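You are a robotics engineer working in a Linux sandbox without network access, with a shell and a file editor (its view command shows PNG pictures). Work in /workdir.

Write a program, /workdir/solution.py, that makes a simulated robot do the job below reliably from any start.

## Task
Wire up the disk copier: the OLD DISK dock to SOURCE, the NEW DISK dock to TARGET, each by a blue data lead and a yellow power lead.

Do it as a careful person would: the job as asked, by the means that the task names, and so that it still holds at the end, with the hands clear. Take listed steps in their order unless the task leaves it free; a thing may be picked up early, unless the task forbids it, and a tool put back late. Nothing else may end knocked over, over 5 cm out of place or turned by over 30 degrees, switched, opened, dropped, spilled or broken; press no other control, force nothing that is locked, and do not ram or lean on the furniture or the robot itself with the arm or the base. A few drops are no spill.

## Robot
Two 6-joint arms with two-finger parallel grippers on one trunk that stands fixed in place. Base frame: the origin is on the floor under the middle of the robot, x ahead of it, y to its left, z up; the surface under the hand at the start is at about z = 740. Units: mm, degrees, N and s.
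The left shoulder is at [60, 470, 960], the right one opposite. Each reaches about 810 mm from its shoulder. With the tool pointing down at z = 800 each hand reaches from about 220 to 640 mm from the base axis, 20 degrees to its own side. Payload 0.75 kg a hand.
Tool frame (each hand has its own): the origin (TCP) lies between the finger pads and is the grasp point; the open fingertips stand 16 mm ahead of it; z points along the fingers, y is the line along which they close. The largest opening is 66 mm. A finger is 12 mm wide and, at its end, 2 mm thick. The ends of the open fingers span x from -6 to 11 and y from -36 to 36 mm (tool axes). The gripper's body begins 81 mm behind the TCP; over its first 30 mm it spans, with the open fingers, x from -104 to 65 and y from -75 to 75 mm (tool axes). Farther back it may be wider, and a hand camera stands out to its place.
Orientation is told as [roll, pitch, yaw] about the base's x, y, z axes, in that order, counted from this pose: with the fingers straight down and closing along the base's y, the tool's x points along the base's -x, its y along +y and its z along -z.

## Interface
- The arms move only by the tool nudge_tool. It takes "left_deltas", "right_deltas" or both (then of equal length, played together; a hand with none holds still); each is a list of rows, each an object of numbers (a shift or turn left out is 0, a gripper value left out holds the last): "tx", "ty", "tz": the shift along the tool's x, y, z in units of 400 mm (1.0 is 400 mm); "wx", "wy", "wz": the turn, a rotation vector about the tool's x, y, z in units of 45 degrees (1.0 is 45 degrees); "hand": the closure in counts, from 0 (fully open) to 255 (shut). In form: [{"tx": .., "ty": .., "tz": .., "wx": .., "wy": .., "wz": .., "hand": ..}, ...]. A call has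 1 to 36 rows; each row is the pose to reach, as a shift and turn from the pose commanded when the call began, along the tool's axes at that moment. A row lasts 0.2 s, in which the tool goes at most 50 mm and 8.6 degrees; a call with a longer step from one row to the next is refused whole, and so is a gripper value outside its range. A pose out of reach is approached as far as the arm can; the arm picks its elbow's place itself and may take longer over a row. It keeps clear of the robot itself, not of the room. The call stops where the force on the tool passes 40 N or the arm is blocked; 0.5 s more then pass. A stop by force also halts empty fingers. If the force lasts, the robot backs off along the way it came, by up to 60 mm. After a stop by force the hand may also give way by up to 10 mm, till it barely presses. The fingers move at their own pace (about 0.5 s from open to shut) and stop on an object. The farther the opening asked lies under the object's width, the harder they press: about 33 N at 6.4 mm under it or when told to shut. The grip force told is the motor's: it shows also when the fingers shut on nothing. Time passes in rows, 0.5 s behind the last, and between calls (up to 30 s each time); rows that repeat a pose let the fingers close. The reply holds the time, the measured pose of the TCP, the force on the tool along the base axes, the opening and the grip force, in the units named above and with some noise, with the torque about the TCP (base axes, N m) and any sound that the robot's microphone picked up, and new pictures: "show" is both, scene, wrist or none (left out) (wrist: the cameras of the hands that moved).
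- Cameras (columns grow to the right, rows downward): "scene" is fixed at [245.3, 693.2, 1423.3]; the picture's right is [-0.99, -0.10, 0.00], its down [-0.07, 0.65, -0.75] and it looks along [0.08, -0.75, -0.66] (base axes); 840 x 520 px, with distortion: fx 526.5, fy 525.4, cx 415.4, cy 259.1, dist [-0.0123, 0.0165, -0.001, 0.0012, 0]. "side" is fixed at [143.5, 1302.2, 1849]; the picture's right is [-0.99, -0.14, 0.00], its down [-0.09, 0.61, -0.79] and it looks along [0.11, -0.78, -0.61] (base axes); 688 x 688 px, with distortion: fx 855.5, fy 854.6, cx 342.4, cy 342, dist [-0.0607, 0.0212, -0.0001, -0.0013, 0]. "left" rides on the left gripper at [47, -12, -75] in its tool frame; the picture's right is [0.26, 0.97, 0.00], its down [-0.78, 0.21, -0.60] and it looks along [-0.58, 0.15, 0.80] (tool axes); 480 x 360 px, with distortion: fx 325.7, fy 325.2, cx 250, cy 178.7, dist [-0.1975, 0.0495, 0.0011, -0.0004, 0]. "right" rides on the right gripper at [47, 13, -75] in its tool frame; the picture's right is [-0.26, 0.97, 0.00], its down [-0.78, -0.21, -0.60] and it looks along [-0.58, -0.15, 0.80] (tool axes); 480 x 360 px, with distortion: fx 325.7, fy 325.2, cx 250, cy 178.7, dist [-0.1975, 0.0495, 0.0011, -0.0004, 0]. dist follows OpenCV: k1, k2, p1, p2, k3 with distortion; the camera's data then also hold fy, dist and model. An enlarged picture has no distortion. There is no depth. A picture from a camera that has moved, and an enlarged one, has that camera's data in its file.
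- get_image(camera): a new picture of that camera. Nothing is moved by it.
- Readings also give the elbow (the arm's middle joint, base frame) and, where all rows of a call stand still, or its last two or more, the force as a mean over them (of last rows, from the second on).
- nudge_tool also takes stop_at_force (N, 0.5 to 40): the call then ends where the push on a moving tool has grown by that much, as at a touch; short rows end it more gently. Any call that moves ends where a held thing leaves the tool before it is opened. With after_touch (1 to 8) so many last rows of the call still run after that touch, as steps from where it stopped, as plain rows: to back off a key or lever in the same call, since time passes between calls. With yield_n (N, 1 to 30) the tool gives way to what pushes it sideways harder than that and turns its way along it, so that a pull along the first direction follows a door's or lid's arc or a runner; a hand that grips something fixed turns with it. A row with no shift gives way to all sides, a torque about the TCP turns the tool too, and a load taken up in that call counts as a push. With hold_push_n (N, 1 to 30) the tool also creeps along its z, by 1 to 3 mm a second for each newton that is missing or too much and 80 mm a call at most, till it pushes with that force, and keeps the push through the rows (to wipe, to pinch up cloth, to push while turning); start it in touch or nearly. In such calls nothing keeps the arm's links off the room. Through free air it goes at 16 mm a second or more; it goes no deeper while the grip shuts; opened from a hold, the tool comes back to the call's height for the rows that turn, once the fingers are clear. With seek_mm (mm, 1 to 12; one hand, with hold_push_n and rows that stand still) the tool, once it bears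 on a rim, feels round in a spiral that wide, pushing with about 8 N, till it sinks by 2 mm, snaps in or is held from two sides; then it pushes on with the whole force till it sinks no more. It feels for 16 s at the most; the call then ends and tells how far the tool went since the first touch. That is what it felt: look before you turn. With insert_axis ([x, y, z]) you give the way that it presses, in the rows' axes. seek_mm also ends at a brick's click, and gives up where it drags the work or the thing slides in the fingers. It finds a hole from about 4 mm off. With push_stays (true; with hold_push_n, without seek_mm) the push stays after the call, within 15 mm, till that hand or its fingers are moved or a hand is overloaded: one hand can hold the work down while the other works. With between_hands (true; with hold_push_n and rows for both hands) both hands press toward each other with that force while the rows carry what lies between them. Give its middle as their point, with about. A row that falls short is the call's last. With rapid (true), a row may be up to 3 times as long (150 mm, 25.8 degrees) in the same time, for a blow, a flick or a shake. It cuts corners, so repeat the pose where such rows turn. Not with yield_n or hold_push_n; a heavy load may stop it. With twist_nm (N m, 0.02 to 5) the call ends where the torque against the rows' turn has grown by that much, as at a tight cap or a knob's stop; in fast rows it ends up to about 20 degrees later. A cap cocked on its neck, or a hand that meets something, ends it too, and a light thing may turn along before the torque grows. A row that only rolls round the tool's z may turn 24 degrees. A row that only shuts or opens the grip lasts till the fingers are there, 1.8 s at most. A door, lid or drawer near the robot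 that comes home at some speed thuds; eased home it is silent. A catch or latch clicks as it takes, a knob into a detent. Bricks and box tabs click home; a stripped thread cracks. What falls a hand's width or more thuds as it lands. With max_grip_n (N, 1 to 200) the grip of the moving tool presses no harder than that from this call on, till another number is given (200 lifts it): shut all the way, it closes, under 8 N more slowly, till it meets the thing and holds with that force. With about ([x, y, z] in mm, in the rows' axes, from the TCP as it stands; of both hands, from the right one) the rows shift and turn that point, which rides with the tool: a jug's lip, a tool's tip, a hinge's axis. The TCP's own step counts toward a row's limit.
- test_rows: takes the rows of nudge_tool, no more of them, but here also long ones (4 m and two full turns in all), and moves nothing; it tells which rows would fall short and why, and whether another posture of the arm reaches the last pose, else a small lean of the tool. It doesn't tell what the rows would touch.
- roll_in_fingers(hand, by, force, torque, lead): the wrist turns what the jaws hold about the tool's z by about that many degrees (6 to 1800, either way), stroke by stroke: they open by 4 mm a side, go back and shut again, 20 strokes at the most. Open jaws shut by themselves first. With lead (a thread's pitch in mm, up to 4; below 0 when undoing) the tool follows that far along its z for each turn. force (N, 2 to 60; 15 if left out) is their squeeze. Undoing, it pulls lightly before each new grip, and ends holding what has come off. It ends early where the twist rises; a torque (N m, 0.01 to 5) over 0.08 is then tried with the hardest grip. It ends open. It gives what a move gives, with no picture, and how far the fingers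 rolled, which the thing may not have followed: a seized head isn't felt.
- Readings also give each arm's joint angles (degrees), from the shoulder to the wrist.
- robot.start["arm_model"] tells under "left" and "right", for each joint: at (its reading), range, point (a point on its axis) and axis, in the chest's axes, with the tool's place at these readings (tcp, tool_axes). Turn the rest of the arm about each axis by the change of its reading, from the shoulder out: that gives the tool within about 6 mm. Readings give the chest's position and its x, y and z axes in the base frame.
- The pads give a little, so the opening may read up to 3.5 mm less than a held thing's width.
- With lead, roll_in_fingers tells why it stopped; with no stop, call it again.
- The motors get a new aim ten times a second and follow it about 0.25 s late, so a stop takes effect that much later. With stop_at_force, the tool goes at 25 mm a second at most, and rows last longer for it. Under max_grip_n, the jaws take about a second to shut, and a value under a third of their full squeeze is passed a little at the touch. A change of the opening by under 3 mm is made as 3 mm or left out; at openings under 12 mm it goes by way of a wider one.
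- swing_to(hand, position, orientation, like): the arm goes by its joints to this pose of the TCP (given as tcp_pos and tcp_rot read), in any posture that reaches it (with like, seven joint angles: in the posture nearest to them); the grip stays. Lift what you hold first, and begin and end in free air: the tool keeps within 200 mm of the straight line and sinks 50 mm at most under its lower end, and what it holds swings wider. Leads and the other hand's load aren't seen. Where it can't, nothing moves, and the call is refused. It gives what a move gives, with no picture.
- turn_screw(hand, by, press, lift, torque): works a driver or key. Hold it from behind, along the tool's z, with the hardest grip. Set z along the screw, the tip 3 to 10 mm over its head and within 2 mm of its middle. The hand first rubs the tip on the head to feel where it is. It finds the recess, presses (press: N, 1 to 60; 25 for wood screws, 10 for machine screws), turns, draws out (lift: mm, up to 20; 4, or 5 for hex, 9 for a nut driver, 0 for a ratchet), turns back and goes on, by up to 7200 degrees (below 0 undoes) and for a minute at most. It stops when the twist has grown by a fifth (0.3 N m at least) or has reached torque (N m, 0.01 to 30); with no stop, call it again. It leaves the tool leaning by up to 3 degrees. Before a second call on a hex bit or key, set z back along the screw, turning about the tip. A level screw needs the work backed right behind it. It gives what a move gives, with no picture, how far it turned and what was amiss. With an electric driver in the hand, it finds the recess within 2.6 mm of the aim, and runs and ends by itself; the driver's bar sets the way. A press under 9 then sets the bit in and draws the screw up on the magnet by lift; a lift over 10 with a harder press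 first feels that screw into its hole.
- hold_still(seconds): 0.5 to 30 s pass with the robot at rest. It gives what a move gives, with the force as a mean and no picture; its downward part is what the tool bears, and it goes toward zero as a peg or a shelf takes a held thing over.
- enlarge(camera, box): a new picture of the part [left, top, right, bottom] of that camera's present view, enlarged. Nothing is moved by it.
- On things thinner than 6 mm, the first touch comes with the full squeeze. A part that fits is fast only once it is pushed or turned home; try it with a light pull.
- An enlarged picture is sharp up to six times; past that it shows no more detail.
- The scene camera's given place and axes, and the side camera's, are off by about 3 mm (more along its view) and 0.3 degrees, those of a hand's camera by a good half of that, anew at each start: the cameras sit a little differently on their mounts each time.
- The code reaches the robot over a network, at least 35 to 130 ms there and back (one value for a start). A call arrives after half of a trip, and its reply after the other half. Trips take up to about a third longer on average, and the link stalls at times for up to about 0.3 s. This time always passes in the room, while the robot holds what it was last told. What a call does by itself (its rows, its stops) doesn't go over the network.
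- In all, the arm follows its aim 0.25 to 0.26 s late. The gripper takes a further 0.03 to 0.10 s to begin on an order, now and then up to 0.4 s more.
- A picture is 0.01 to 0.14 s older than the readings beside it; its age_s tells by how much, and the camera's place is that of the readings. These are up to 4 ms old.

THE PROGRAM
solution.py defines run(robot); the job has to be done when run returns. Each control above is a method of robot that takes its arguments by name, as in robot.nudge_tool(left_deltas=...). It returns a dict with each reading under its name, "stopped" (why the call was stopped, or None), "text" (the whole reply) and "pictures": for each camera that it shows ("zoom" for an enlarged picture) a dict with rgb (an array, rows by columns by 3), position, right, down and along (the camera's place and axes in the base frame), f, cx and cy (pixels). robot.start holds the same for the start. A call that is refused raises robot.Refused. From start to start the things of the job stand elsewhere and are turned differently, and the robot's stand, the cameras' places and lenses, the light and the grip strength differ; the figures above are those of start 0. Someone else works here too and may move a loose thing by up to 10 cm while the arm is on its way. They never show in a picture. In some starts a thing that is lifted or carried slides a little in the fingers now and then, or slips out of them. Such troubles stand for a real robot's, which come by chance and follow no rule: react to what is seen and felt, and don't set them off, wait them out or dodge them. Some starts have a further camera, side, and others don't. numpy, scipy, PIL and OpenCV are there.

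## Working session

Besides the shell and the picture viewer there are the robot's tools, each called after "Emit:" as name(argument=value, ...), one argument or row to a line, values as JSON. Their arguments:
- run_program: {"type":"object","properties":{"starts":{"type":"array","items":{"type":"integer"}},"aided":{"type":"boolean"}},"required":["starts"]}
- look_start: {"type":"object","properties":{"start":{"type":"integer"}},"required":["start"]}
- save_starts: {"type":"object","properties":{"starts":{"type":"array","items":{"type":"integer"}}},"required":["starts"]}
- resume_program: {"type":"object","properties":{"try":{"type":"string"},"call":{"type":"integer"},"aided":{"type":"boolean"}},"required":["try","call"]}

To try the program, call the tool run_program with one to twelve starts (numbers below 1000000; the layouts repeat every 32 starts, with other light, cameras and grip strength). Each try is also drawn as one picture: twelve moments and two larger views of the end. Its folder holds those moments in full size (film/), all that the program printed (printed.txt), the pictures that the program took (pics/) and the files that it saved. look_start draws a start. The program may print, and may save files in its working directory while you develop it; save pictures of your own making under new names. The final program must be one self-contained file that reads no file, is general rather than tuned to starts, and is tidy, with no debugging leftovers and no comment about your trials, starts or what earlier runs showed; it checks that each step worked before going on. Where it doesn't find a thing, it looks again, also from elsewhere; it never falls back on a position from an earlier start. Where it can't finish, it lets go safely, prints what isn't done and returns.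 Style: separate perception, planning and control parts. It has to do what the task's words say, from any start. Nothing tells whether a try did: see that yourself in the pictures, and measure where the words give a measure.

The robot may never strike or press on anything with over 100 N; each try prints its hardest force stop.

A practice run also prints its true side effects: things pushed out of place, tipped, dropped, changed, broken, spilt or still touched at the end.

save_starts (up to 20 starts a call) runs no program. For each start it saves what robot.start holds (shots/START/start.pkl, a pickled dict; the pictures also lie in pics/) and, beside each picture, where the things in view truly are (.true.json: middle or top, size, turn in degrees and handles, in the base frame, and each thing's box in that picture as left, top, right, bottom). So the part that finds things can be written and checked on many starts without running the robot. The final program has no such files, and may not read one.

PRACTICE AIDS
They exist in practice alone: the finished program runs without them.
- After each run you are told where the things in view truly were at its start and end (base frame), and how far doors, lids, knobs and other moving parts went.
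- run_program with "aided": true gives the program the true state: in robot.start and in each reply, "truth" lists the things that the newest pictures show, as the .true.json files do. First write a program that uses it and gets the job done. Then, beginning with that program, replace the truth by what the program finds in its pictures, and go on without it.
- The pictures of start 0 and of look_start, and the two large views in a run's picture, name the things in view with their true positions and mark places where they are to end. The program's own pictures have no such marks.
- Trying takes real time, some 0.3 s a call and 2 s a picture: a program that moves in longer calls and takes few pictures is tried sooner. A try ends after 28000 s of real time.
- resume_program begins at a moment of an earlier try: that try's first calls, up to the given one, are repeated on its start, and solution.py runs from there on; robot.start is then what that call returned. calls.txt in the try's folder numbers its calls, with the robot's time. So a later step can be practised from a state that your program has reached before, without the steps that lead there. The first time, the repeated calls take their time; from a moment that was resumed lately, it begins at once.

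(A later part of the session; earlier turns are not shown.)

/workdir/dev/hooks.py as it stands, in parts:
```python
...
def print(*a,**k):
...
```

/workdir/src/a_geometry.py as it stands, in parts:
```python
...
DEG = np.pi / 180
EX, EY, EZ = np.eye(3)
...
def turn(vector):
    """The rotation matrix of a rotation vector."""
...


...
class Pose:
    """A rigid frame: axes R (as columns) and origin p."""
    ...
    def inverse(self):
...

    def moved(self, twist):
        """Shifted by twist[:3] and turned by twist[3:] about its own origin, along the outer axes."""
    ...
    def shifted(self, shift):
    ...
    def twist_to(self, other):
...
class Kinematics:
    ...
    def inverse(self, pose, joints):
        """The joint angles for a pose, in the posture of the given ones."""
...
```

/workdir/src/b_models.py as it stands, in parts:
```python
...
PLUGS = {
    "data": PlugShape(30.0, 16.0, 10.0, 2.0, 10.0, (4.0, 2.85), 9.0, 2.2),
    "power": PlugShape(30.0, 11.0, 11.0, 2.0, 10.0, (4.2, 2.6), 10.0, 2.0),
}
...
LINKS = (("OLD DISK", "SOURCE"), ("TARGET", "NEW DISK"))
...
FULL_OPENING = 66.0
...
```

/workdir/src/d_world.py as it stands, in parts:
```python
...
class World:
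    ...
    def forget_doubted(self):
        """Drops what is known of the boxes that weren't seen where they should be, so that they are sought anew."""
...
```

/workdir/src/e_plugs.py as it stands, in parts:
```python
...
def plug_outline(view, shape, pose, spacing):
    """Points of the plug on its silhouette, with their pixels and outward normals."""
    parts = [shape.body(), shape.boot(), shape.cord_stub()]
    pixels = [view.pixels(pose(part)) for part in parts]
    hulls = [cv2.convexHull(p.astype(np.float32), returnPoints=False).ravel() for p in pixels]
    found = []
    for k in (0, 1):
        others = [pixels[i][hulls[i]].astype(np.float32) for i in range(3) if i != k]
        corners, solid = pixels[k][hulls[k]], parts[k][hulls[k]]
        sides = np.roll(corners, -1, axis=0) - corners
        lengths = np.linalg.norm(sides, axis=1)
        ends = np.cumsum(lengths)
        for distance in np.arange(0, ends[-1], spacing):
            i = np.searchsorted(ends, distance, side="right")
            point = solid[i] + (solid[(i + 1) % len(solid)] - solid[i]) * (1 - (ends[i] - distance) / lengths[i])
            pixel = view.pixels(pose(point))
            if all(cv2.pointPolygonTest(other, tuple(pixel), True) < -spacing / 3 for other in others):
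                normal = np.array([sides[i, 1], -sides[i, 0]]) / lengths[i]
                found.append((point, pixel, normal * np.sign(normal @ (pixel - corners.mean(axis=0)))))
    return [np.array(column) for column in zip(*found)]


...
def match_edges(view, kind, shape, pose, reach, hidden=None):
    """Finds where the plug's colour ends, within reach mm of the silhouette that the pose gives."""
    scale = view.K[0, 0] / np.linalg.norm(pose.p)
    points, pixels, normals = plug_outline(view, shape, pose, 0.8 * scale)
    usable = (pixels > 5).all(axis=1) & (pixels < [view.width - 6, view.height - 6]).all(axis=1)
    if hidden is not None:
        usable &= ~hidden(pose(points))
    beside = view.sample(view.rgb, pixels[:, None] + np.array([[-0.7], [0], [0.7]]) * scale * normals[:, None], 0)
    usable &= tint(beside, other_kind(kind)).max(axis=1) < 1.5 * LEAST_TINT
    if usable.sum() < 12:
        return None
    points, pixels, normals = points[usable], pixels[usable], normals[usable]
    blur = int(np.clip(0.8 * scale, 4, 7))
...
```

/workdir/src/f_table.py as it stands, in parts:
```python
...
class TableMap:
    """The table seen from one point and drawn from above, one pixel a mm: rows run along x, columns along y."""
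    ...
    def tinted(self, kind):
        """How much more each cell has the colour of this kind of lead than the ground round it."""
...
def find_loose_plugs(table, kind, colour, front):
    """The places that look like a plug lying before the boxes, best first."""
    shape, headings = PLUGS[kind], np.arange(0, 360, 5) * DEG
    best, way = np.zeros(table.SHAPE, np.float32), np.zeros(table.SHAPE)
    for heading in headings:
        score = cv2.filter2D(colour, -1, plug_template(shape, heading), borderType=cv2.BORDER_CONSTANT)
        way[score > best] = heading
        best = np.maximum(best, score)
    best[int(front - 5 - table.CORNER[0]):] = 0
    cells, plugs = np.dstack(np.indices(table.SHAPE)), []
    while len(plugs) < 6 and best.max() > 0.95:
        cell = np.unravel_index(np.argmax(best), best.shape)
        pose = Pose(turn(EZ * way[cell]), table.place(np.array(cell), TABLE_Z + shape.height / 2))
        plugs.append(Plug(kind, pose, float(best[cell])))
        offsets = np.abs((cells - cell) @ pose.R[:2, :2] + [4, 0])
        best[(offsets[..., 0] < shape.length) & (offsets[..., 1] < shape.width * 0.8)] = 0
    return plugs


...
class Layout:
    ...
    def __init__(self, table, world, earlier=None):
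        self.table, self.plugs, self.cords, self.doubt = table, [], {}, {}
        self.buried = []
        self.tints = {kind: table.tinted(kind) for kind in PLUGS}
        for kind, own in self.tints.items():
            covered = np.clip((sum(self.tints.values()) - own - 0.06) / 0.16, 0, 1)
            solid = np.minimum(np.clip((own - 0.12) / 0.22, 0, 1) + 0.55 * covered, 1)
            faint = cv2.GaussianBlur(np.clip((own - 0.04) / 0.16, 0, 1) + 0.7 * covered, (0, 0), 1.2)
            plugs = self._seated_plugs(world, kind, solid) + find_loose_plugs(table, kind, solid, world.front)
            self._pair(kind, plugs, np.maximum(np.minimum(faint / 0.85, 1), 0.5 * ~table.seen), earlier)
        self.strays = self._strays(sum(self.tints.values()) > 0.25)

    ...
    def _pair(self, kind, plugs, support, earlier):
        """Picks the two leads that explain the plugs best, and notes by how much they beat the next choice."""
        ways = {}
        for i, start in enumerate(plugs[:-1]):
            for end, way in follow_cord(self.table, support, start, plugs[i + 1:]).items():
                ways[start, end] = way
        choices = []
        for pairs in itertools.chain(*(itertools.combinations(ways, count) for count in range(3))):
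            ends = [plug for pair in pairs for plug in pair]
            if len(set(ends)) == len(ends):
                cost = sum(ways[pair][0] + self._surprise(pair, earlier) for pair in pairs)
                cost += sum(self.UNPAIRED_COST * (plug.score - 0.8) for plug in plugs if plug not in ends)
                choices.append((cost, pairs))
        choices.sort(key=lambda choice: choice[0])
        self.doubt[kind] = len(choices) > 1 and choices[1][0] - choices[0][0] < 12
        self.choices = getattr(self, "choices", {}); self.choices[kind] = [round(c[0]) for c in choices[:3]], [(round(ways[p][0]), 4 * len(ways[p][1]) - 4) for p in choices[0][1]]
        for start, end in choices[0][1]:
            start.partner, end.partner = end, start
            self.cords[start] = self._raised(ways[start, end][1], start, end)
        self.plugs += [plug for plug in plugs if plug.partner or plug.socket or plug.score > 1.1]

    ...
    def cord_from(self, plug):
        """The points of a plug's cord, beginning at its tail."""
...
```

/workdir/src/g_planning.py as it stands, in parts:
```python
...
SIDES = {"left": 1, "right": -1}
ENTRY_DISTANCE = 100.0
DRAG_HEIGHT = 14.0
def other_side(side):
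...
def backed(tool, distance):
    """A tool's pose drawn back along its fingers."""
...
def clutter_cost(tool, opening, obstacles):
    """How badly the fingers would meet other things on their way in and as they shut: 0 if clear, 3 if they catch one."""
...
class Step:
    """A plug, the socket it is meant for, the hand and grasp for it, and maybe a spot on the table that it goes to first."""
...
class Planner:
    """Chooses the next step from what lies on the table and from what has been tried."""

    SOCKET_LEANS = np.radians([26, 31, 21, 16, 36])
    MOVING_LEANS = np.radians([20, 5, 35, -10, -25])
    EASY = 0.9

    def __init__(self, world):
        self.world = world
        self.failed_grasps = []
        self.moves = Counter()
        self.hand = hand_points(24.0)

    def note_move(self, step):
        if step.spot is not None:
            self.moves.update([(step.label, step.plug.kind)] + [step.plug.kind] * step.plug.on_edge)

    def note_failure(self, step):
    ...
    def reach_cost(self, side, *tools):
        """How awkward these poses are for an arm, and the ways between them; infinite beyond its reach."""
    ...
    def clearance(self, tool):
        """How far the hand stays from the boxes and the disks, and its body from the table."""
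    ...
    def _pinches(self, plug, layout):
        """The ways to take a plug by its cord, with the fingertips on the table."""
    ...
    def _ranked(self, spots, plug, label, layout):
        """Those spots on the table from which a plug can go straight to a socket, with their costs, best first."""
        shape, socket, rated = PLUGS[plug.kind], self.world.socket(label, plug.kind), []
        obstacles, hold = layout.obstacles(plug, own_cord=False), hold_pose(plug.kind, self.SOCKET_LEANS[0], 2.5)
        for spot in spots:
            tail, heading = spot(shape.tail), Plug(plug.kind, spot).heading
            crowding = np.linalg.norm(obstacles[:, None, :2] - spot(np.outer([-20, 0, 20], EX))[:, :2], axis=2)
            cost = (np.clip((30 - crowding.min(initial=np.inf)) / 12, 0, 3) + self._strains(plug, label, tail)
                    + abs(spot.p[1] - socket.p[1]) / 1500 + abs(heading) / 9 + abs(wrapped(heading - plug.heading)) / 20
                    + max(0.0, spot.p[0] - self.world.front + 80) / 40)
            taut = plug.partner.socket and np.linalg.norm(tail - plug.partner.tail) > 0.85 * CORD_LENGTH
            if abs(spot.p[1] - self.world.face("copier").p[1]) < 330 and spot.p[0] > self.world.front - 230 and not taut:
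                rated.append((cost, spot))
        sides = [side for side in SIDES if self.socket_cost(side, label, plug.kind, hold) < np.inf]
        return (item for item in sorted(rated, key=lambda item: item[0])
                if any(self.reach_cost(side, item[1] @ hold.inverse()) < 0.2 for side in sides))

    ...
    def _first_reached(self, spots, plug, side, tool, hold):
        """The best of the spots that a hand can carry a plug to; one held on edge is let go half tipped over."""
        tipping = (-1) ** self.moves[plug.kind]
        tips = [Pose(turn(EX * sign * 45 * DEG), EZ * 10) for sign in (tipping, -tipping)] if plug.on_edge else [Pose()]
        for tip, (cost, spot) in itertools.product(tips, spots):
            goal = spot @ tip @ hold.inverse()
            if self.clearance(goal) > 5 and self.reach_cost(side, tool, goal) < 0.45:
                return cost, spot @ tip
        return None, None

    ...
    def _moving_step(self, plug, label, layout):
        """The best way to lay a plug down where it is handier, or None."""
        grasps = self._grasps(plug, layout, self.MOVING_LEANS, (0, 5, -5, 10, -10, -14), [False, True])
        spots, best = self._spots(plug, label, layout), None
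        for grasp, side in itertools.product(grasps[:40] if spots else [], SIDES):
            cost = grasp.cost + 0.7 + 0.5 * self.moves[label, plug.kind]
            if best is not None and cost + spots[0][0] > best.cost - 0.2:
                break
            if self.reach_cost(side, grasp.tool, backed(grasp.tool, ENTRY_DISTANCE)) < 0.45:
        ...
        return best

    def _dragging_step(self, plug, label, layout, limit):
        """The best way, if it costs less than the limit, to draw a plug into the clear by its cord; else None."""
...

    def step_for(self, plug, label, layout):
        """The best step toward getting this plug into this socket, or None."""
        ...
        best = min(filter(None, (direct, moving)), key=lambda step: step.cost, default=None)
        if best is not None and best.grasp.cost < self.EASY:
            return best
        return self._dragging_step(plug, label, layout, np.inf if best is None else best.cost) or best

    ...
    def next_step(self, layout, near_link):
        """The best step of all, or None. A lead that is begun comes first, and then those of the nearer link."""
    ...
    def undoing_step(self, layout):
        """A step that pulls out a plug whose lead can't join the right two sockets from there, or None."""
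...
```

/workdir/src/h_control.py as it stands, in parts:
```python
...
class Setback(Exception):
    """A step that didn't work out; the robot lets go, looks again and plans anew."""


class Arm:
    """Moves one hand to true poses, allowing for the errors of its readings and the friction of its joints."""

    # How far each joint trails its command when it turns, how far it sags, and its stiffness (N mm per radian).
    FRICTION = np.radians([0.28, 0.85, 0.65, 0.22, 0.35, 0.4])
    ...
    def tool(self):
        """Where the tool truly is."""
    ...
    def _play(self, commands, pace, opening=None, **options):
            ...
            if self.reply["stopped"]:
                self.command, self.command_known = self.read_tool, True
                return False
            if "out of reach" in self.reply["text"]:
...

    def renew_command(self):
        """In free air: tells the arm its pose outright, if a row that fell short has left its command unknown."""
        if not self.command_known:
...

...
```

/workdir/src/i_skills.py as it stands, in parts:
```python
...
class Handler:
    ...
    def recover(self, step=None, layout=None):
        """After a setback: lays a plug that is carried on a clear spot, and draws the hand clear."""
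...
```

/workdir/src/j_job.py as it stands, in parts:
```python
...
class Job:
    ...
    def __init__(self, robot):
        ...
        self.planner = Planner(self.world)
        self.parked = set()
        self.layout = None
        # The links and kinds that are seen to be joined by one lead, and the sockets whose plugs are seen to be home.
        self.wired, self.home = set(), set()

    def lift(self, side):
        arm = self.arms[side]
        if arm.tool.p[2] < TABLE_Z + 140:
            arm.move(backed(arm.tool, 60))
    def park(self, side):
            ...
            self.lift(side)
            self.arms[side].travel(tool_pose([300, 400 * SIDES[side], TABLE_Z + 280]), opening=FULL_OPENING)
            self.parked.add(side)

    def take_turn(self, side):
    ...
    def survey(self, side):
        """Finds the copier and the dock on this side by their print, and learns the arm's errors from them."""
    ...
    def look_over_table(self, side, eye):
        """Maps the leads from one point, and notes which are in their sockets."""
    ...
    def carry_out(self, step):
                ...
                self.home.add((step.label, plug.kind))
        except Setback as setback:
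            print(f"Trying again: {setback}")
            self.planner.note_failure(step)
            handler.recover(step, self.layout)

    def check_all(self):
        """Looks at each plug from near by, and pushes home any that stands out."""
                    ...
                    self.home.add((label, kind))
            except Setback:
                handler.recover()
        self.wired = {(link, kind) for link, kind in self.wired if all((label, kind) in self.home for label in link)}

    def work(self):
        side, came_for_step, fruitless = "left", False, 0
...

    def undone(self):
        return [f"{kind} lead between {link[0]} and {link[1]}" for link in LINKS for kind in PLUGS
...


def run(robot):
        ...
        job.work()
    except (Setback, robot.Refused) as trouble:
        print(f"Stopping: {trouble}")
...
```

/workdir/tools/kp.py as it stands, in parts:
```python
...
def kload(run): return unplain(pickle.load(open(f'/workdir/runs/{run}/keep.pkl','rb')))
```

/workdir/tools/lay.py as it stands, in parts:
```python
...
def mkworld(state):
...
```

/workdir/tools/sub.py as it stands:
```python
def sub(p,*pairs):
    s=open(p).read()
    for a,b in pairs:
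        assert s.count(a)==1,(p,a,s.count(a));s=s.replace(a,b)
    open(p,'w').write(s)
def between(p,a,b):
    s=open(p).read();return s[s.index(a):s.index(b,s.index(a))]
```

View /workdir/v.png

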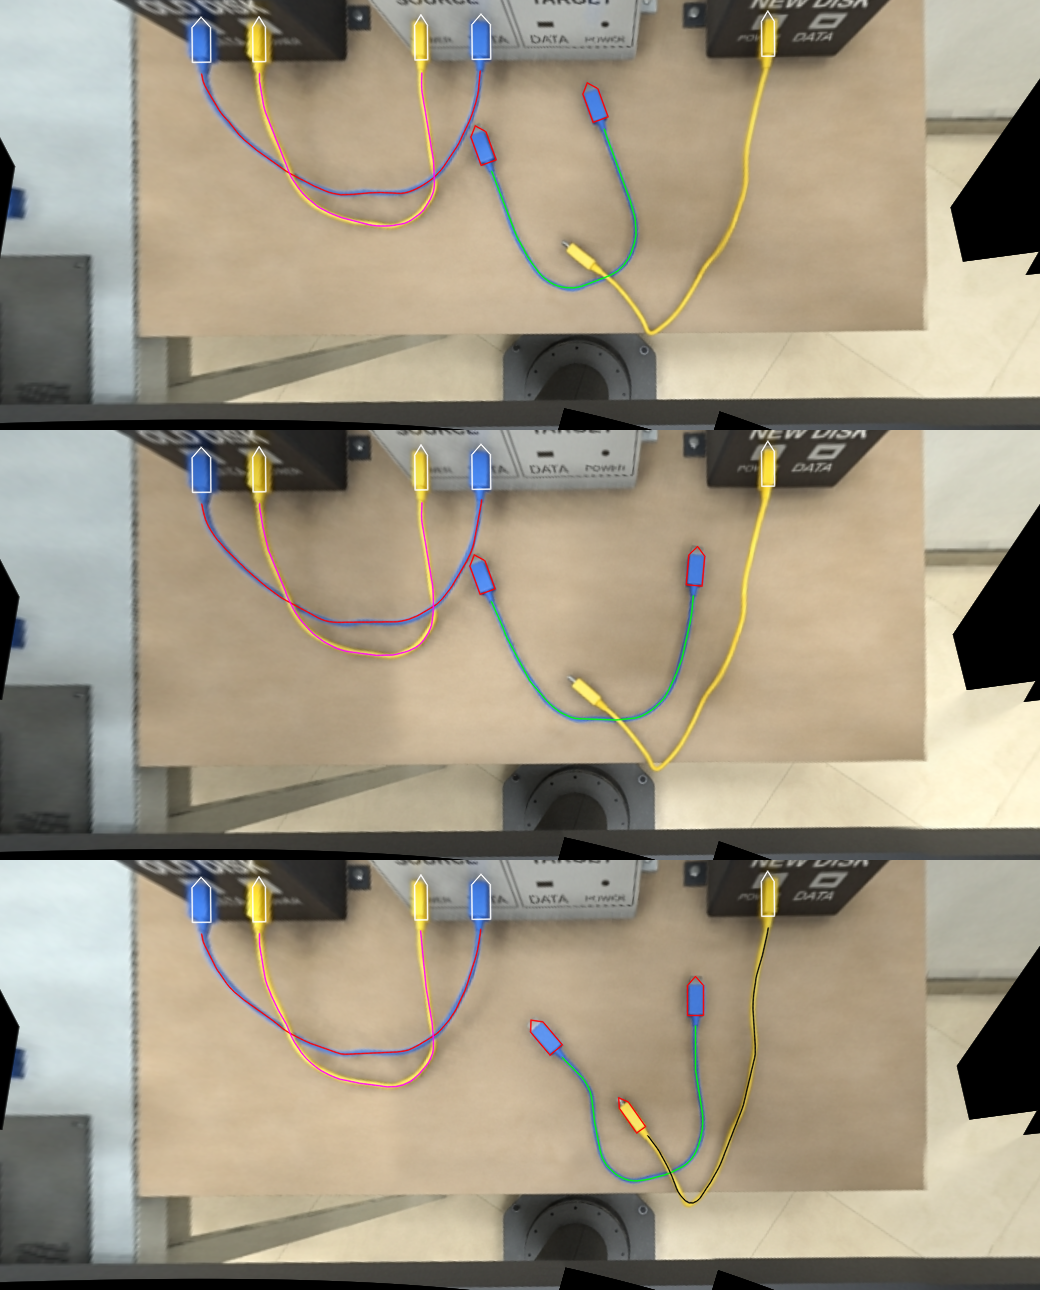

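```bash
cd /workdir && cat > tools/ramp.py <<'E'
import sys;sys.path[:0]=['/workdir/tools']
from lay import *
import os
ramps=[(0.12,0.22),(0.10,0.16),(0.08,0.14),(0.10,0.12)]
res={r:[] for r in ramps}
for run in sorted(os.listdir('runs')):
    if run[:3] not in ('021','022','023'): continue
    M=[k for k in kload(run) if k['tag']=='map']
    for i,m in list(enumerate(M))[:(8 if run[:3]=='023' else 7):(1 if run[:3]=='023' else 3)]:
        w=mkworld(m['state']);T=TableMap(list(zip(m['views'],m['cams'])))
        tints={k:T.tinted(k) for k in PLUGS};line=run+':%d'%i
        for kind,own in tints.items():
            covered=np.clip((sum(tints.values())-own-0.06)/0.16,0,1)
            line+=' '+kind[0]
            for lo,wd in ramps:
                solid=np.minimum(np.clip((own-lo)/wd,0,1)+0.55*covered,1)
                P=find_loose_plugs(T,kind,solid,w.front)
                line+=' ['+' '.join('%d'%(p.score*100) for p in P)+']'
        print(line,flush=True)
E
sed -i 's/best.max() > 0.95/best.max() > 0.80/' src/f_table.py; timeout 560 python3 tools/ramp.py > /tmp/ramp.txt; sed -i 's/best.max() > 0.80/best.max() > 0.95/' src/f_table.py; grep -c . /tmp/ramp.txt; cut -c1-250 /tmp/ramp.txt | awk 'NR%3==0 || /^023/'
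```

```text
56
021_start12:6 d [129 129 129 81] [129 129 129 90] [129 129 129 93 82] [129 129 129 92 81] p [127 94 88 86] [129 95 93 92 83 80] [129 96 94 93 88 87] [129 95 94 93 92 86]
021_start13:6 d [129 128 92 80] [129 129 96 85] [129 128 98 88 80] [129 129 98 87 80] p [129 102 85 84] [129 106 92 91 90 88] [129 108 97 93 92 92] [129 108 96 92 91 90]
021_start14:6 d [129 129 83] [129 129 85 83] [128 128 88 86 83] [129 129 86 86 81] p [120 91 83 80] [129 94 93 90 87] [129 95 94 92 88 88] [129 95 94 94 92 86]
021_start16:6 d [129 129 80] [129 129 83 82] [129 129 85 85] [129 129 85 84] p [116 103 87] [120 110 91 89 87 85] [115 112 99 99 94 91] [117 112 97 96 93 91]
021_start24:6 d [129 129 93 93] [129 129 93 93] [129 129 93 92 80] [129 129 93 93] p [128 128 100 93] [129 129 100 95 88 86] [129 129 99 95 95 95] [129 129 100 96 93 93]
021_start9:6 d [129 128 88] [129 129 92] [129 129 93 80] [129 129 93 80] p [128 91 85 81] [129 94 93 90 89 87] [129 97 93 93 92 90] [129 96 93 92 92 88]
022_start32:6 d [129 129 82] [129 129 84] [129 129 85 83] [129 129 85 81] p [127 126 85 84] [129 129 92 92 85 84] [129 128 94 94 93 91] [129 129 94 93 93 92]
022_start36:6 d [129 127 91] [129 126 97 82] [129 125 98 84 81 80] [129 126 98 84 80 80] p [113 85 83 82] [117 94 91 89 89 84] [118 97 93 92 91 91] [118 96 93 91 90 89]
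022_start37:6 d [129 129 91] [129 129 95] [129 128 97 80] [129 129 97] p [128 128 86 81] [129 129 94 89 85 84] [129 129 95 94 92 91] [129 129 96 93 91 90]
022_start38:6 d [129 129 93] [129 129 96] [129 129 97 81 80] [129 129 97 80 80] p [128 92 90 88] [129 96 93 93 88 88] [129 96 95 94 94 94] [129 97 94 94 93 93]
022_start39:6 d [129 83 81] [128 85 84 83] [127 88 85 85 84 82] [128 88 85 84 84 81] p [128 127 85 81] [129 129 92 91 89 82] [129 129 101 95 93 90] [129 129 98 95 93 87]
022_start43:6 d [129 128 116 89] [129 129 117 93] [129 129 117 94] [129 129 117 94] p [93 91 89 82] [94 94 93 92 92 92] [100 99 99 95 94 94] [98 98 98 94 94 94]
022_start47:6 d [129 129 128 87] [129 129 129 91] [129 129 129 93 81] [129 129 129 92 80] p [128 94 92 92] [129 96 96 95 87 86] [129 97 96 95 94 91] [129 97 97 95 93 90]
022_start49:6 d [129 129 129 120] [129 129 128 119] [128 128 127 117] [129 129 128 118] p [128 128 86] [129 129 93 90 83 81] [129 129 94 94 92 91] [129 129 94 94 90 89]
022_start50:6 d [129 128 90 80] [129 129 95 83] [129 129 97 84] [129 129 97 84] p [128 93 88 86] [129 94 94 93 88 84] [129 96 95 94 94 94] [129 95 95 94 93 92]
022_start51:6 d [128 128] [129 129 81] [129 129 82 80] [129 129 82 80] p [128 123 95 90] [129 125 95 93 86 83] [129 121 97 94 93 90] [129 123 96 94 91 88]
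023_start36:0 d [129 123 83] [129 122 86 82] [129 121 87 83] [129 122 87 83] p [106 92 87 80] [122 94 92 89 85 83] [124 94 93 93 90 89] [124 94 93 93 88 87]
023_start36:1 d [129 126 84] [129 126 91] [129 125 94 81 80] [129 125 94 81] p [113 84 81 80] [117 92 90 90 87 82] [118 98 92 91 90 89] [118 97 92 89 89 88]
023_start36:2 d [129 127] [129 126 80] [129 125 83 82] [129 126 82 82] p [86 84 84 80] [118 94 92 89 89 82] [129 97 94 91 91 90] [129 96 94 91 89 88]
023_start36:3 d [129 126] [129 125] [129 125 81] [129 125 81] p [85 85 84 82] [117 93 93 90 89 84] [129 97 95 92 91 91] [129 96 95 92 90 89]
023_start36:4 d [129 129] [129 129 80] [129 129 82] [129 129 82] p [102 85 80] [129 93 89 89 88 83] [129 97 93 92 91 91] [129 96 92 90 90 89]
023_start36:5 d [129 129] [129 129 81] [129 129 83 82] [129 129 82 81] p [88 85 85 82] [94 93 91 90 90 84] [98 96 93 92 92 91] [97 95 92 92 90 89]
023_start36:6 d [129 123] [129 124 82] [129 124 84 80] [129 124 83] p [96 85 84] [101 94 92 90 87 85] [102 98 93 92 91 91] [102 97 93 90 90 89]
023_start36:7 d [124] [125 81] [125 83 80] [125 82 80] p [97 85 82 82] [101 93 92 90 90 85] [101 98 95 93 92 92] [102 97 94 92 91 90]
```

```bash
cd /workdir && grep -n "best.max() >" src/f_table.py && diff -r src bak/src024 && echo same
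```

```text
110:    while len(plugs) < 6 and best.max() > 0.95:
same
```

```bash
cd /workdir && python3 - <<'E'
import sys;sys.path[:0]=['tools']
from sub import *
sub('src/e_plugs.py',
 ("""    return [np.array(column) for column in zip(*found)]
""","""    return np.reshape(found, (-1, 7))
"""),
 ("""                found.append((point, pixel, normal * np.sign(normal @ (pixel - corners.mean(axis=0)))))
""","""                found.append([*point, *pixel, *normal * np.sign(normal @ (pixel - corners.mean(axis=0)))])
"""),
 ('''    """Points of the plug on its silhouette, with their pixels and outward normals."""''','''    """Rows of a point on the plug's silhouette, its pixel and its outward normal."""'''),
 ("""    points, pixels, normals = plug_outline(view, shape, pose, 0.8 * scale)
""","""    points, pixels, normals = np.hsplit(plug_outline(view, shape, pose, 0.8 * scale), [3, 5])
    if len(points) < 12:
        return None
"""))
sub('src/f_table.py',
 ("best.max() > 0.95","best.max() > 1.0"),
 ("np.clip((own - 0.12) / 0.22, 0, 1)","np.clip((own - 0.1) / 0.15, 0, 1)"),
 ("self.UNPAIRED_COST * (plug.score - 0.8)","self.UNPAIRED_COST * (plug.score - 0.85)"),
 ("plug.score > 1.1]","plug.score > 1.15]"),
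 ("""        self.table, self.plugs, self.cords, self.doubt = table, [], {}, {}
        self.buried = []
""","""        self.table, self.plugs, self.buried, self.cords, self.doubt = table, [], [], {}, {}
"""))
sub('src/g_planning.py',
 ("""            self.moves.update([(step.label, step.plug.kind)] + [step.plug.kind] * step.plug.on_edge)
""","""            self.moves[step.label, step.plug.kind, step.grasp.by_cord] += 1
            self.tippings += step.plug.on_edge and not step.grasp.by_cord
"""),
 ("""        self.moves = Counter()
""","""        self.moves, self.tippings = Counter(), 0
"""),
 ("(-1) ** self.moves[plug.kind]","(-1) ** self.tippings"),
 ("0.7 + 0.5 * self.moves[label, plug.kind]","0.7 + 0.5 * self.moves[label, plug.kind, False]"),
 (between('src/g_planning.py',"    def _dragging_step","    def step_for"),
'''    def _drag_spots(self, plug, grasp, cord):
        """Where a plug may be drawn to, with the fingers still over the table and the rest of the cord still slack."""
        rest = cord[np.argmin(np.linalg.norm(cord - grasp.tool.p, axis=1)):]
        slack = 0.85 * np.linalg.norm(np.diff(rest, axis=0), axis=1).sum()
        for angle, length in itertools.product((0, 20, -20, 40, -40, 60, -60), (45, 70, 95)):
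            spot = grasp.tool @ grasp.hold @ Pose(turn(EZ * angle * DEG)) @ Pose(p=-EX * length)
            end = (spot @ grasp.hold.inverse()).p
            if end[0] > self.world.front - self.TABLE_DEPTH and np.linalg.norm(end - plug.partner.tail) < slack:
                yield spot

    def _dragging_step(self, plug, label, layout, limit):
        """The best way, if it costs less than the limit, to draw a plug into the clear by its cord; else None."""
        obstacles, best = layout.obstacles(plug, own_cord=False), None
        for grasp in self._pinches(plug, layout):
            cost = grasp.cost + 1.3 + 0.7 * self.moves[label, plug.kind, True]
            if cost > limit:
                break
            entry = backed(grasp.tool, ENTRY_DISTANCE)
            sides = [side for side in SIDES if self.reach_cost(side, grasp.tool, entry) < 0.45]
            spots = self._drag_spots(plug, grasp, layout.cord_from(plug)) if sides else []
            for spot_cost, spot in self._ranked(spots, plug, label, layout):
                if cost + spot_cost > limit:
                    break
                first, last = (tool.shifted(DRAG_HEIGHT * EZ) for tool in (grasp.tool, spot @ grasp.hold.inverse()))
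                way = [first.moved(first.twist_to(last) * share) for share in np.linspace(0, 1, 9)]
                total = cost + spot_cost + 0.4 * max(clutter_cost(tool, 4, obstacles) for tool in way)
                able = [side for side in sides if total < limit and self.reach_cost(side, first, last) < 0.45]
                if able and self.clearance(last) > 10:
                    best, limit = Step(total, plug, label, able[0], grasp, spot), total
        return best

'''),
 ("spot.p[0] > self.world.front - 230 and not taut","spot.p[0] > self.world.front - self.TABLE_DEPTH and not taut"),
 ("""    EASY = 0.9
""","""    EASY = 0.9
    # How far before the boxes things may be put.
    TABLE_DEPTH = 235.0
"""),
 ("if best is not None and best.grasp.cost < self.EASY:\n            return best\n        return self._dragging",
  "if best is not None and best.grasp.cost < self.EASY:\n            return best\n        return self._dragging"),
)
sub('src/h_control.py',
 ("""                self.command, self.command_known = self.read_tool, True
                return False""","""                self.command, self.command_known = self.read_tool, "now the measured one" in self.reply["text"]
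                return False"""),
 ("if a row that fell short has left its command unknown","if a row that ended early has left its command unknown"),
 ('''plans anew."""

''','''plans anew."""


# A fit that breaks down on an odd picture is met like any other setback.
TROUBLES = (Setback, ValueError, cv2.error)

'''))
sub('src/j_job.py',
 ("""opening=FULL_OPENING)
            self.parked.add(side)""","""opening=FULL_OPENING)
            self.arms[side].renew_command()
            self.parked.add(side)"""),
 ("""        except Setback as setback:
            print(f"Trying again: {setback}")
            self.planner""","""        except TROUBLES as trouble:
            print(f"Trying again: {trouble}")
            self.planner"""),
 ("""            except Setback:
                handler.recover()""","""            except TROUBLES:
                handler.recover()"""),
 ("""        self.wired, self.home = set(), set()

""","""        self.wired, self.home = set(), set()
        # The hand that looks next, whether it was called over for a step, and the looks since the last step.
        self.side, self.called_over, self.fruitless = "left", False, 0

"""),
 (between('src/j_job.py',"    def work(self)","    def undone"),
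'''    def _choose_step(self):
        """The step to take after a look over the table; None if it is better to look again."""
        step = self.planner.next_step(self.layout, self.NEAR_LINKS[self.side])
        if step is None and self.fruitless >= 3:
            step = self.planner.undoing_step(self.layout)
        if step is None:
            self.fruitless += 1
            self.side = other_side(self.side) if self.fruitless % 2 else self.side
        elif self.layout.doubt[step.plug.kind] and step.plug.partner.socket and self.fruitless < 2:
            self.fruitless += 1
        elif step.label not in self.NEAR_LINKS[self.side] and not self.called_over:
            self.side, self.called_over = other_side(self.side), True
        else:
            return step
        return None

    def _round(self):
        """Looks over the table and takes one step, or checks the finished work."""
        if self.world.doubted:
            self.world.forget_doubted()
            for side in reversed(SIDES):
                self.survey(side)
            if self.world.doubted:
                self.fruitless += 4
                return
        self.look_over_table(self.side, self.EYES[self.fruitless % len(self.EYES)])
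        if len(self.wired) == len(LINKS) * len(PLUGS):
            self.fruitless += 1
            self.check_all()
            return
        step = self._choose_step()
        if step is not None:
            self.carry_out(step)
            self.side = next(side for side, link in self.NEAR_LINKS.items() if step.label in link)
            self.called_over, self.fruitless = False, 0

    def work(self):
        for _ in range(self.ROUNDS):
            try:
                self._round()
            except TROUBLES as trouble:
                print(f"Looking again: {trouble}")
                self.fruitless += 1
                for arm in self.arms.values():
                    arm.rest()
            if self.checked and not self.undone() or self.fruitless > 8:
                return

'''),
 ("""        self.wired = {(link, kind) for link, kind in self.wired if all((label, kind) in self.home for label in link)}
""","""        self.wired = {(link, kind) for link, kind in self.wired if all((label, kind) in self.home for label in link)}
        self.finished = not self.undone()
"""),
 ("if self.checked and not self.undone() or self.fruitless > 8:","if self.finished or self.fruitless > 8:"),
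 ("""        self.parked = set()
        self.layout = None
""","""        self.parked, self.layout, self.finished = set(), None, False
"""),
 ("except (Setback, robot.Refused) as trouble:","except robot.Refused as trouble:"),
)
E
sh build.sh && python3 tools/allmaps.py 023_start36 022_start43 022_start49 022_start36
```

```text
023_start36 l8:16+33/130,16+11/156,21,1.22 r8:21+14/157,17+10/146,119,1.18 r8:20+14/158,17+21/140,96,1.24 r8:20+12/154,18+24/141,73,1.22 r8:20+17/157,17+25/148,71,1.29 r8:20+16/159,17+19/155,126,1.30 r8:19+14/149,16+33/135,80,1.25 r8:20+12/152,17+20/139,94,1.25 r8:19+14/160,16+19/135,149,1.30
022_start43 l8:11+11/151,33+10/131,0,1.13 l8:12+17/158,15+9/131,0,1.14 l7:10/169,13+11/129,354,1.13 r8:11+10/147,13+9/166,139,1.19 r8:16+10/146,12+7/167,140,1.18 r8:14+11/143,13+9/164,151,1.18 r8:14+11/143,12+9/168,153,1.18 r8:15+12/144,13+16/164,156,1.18 l7:18/163,15+25/155,349,1.29 r8:14+11/154,17+15/135,63,1.23 l7:18/162,14+23/157,386,1.30 l8:13+17/136,16+22/127,0,1.15 l8:11+17/163,28+24/130,2,1.30
022_start49 l8:11+10/17,12+10/153,0,1.22 r8:9+10/44,11+11/140,51,1.18 r8:10+11/42,7+11/145,87,1.20 r8:10+9/42,10+12/142,85,1.19 r8:7+10/25,14+11/143,91,1.19 r8:7+10/56,13+11/145,86,1.20 l8:9+7/71,16+11/164,0,1.19 l8:15+7/72,6+16/164,1,1.20 l8:14+7/72,9+16/164,1,1.20 l8:14+8/62,9+16/164,0,1.20 l8:14+7/141,9+15/164,0,1.19 l8:13+7/161,17+16/163,17,1.29 r8:15+7/165,24+13/156,112,1.30 r8:16+10/164,25+15/155,108,1.30 r8:15+10/164,24+26/154,155,1.30
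022_start36 l8:10+17/21,20+11/145,0,1.20 l8:12+18/107,21+11/144,0,1.20 l8:10+18/146,13+12/142,15,1.20 l8:9+18/146,12+11/142,1,1.20 l8:15+18/145,16+12/141,3,1.20 r8:20+15/155,16+12/146,156,1.19 r8:20+16/156,17+10/140,170,1.18 r8:20+47/126,20+9/131,193,1.13 r7:21/123,19+9/161,502,1.18 l8:16+45/101,14+12/165,26,1.18 r7:24/122,22+10/158,438,1.30 r8:22+55/54,23+11/157,57,1.00 r7:20/160,18+10/163,499,1.30 l8:14+64/106,15+11/165,13,1.25 l8:18+44/102,17+15/163,48,1.13 r7:23/157,23+11/157,491,1.30 r7:19/161,17+10/164,517,1.30 l8:14+64/105,15+16/163,44,1.24 l8:17+46/100,18+15/161,87,1.13 r7:23/157,23+12/157,472,1.30 l8:16+46/108,17+10/163,5,1.17 r7:21/159,16+10/163,511,1.30 l8:16+59/112,15+11/164,11,1.25 l8:19+52/92,18+15/162,53,1.12 r7:22/158,22+12/158,511,1.30 l8:15+53/96,16+10/164,2,1.15 r7:19/161,18+9/162,522,1.30 l8:16+57/114,15+12/166,12,1.25 l8:18+52/92,17+16/163,71,1.12 r7:23/157,23+12/157,525,1.30 l8:16+50/103,15+12/165,15,1.17 r7:23/157,25+10/155,568,1.30 l8:15+56/114,15+13/165,20,1.25 l8:20+52/92,18+17/162,72,1.12 r7:22/158,22+13/159,486,1.30 l8:15+51/100,15+11/166,9,1.15 l8:13+55/114,15+12/165,14,1.25 r7:23/157,24+12/156,491,1.30 r7:23/157,22+11/157,567,1.30 l8:14+61/110,15+11/165,15,1.25 l8:19+58/88,17+17/163,57,1.13 r7:20/160,17+10/163,523,1.30 l8:14+71/98,15+13/165,6,1.24 l8:20+59/85,17+16/163,26,1.12 r7:23/157,21+11/159,462,1.30 l8:16+62/86,16+11/164,8,1.14 r7:20/160,20+10/160,517,1.30 l8:16+77/91,15+12/165,10,1.24 l8:18+62/79,19+18/161,35,1.11 r7:23/157,22+13/158,475,1.30 l8:17+65/81,15+12/165,10,1.13 r7:20/160,17+10/163,497,1.30 l8:14+74/96,14+12/166,27,1.25 l8:18+66/77,17+18/161,42,1.12 r8:22+64/58,21+14/160,46,1.01 r7:20/160,17+10/163,497,1.30 l8:14+74/93,15+12/165,11,1.24 l8:18+68/75,17+18/162,58,1.11 r7:23/157,21+12/159,448,1.30 r7:19/161,16+20/160,482,1.30
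```

```bash
cd /workdir && mkdir -p bak/src025 && cp src/*.py bak/src025/
```

```text
(no output)
```

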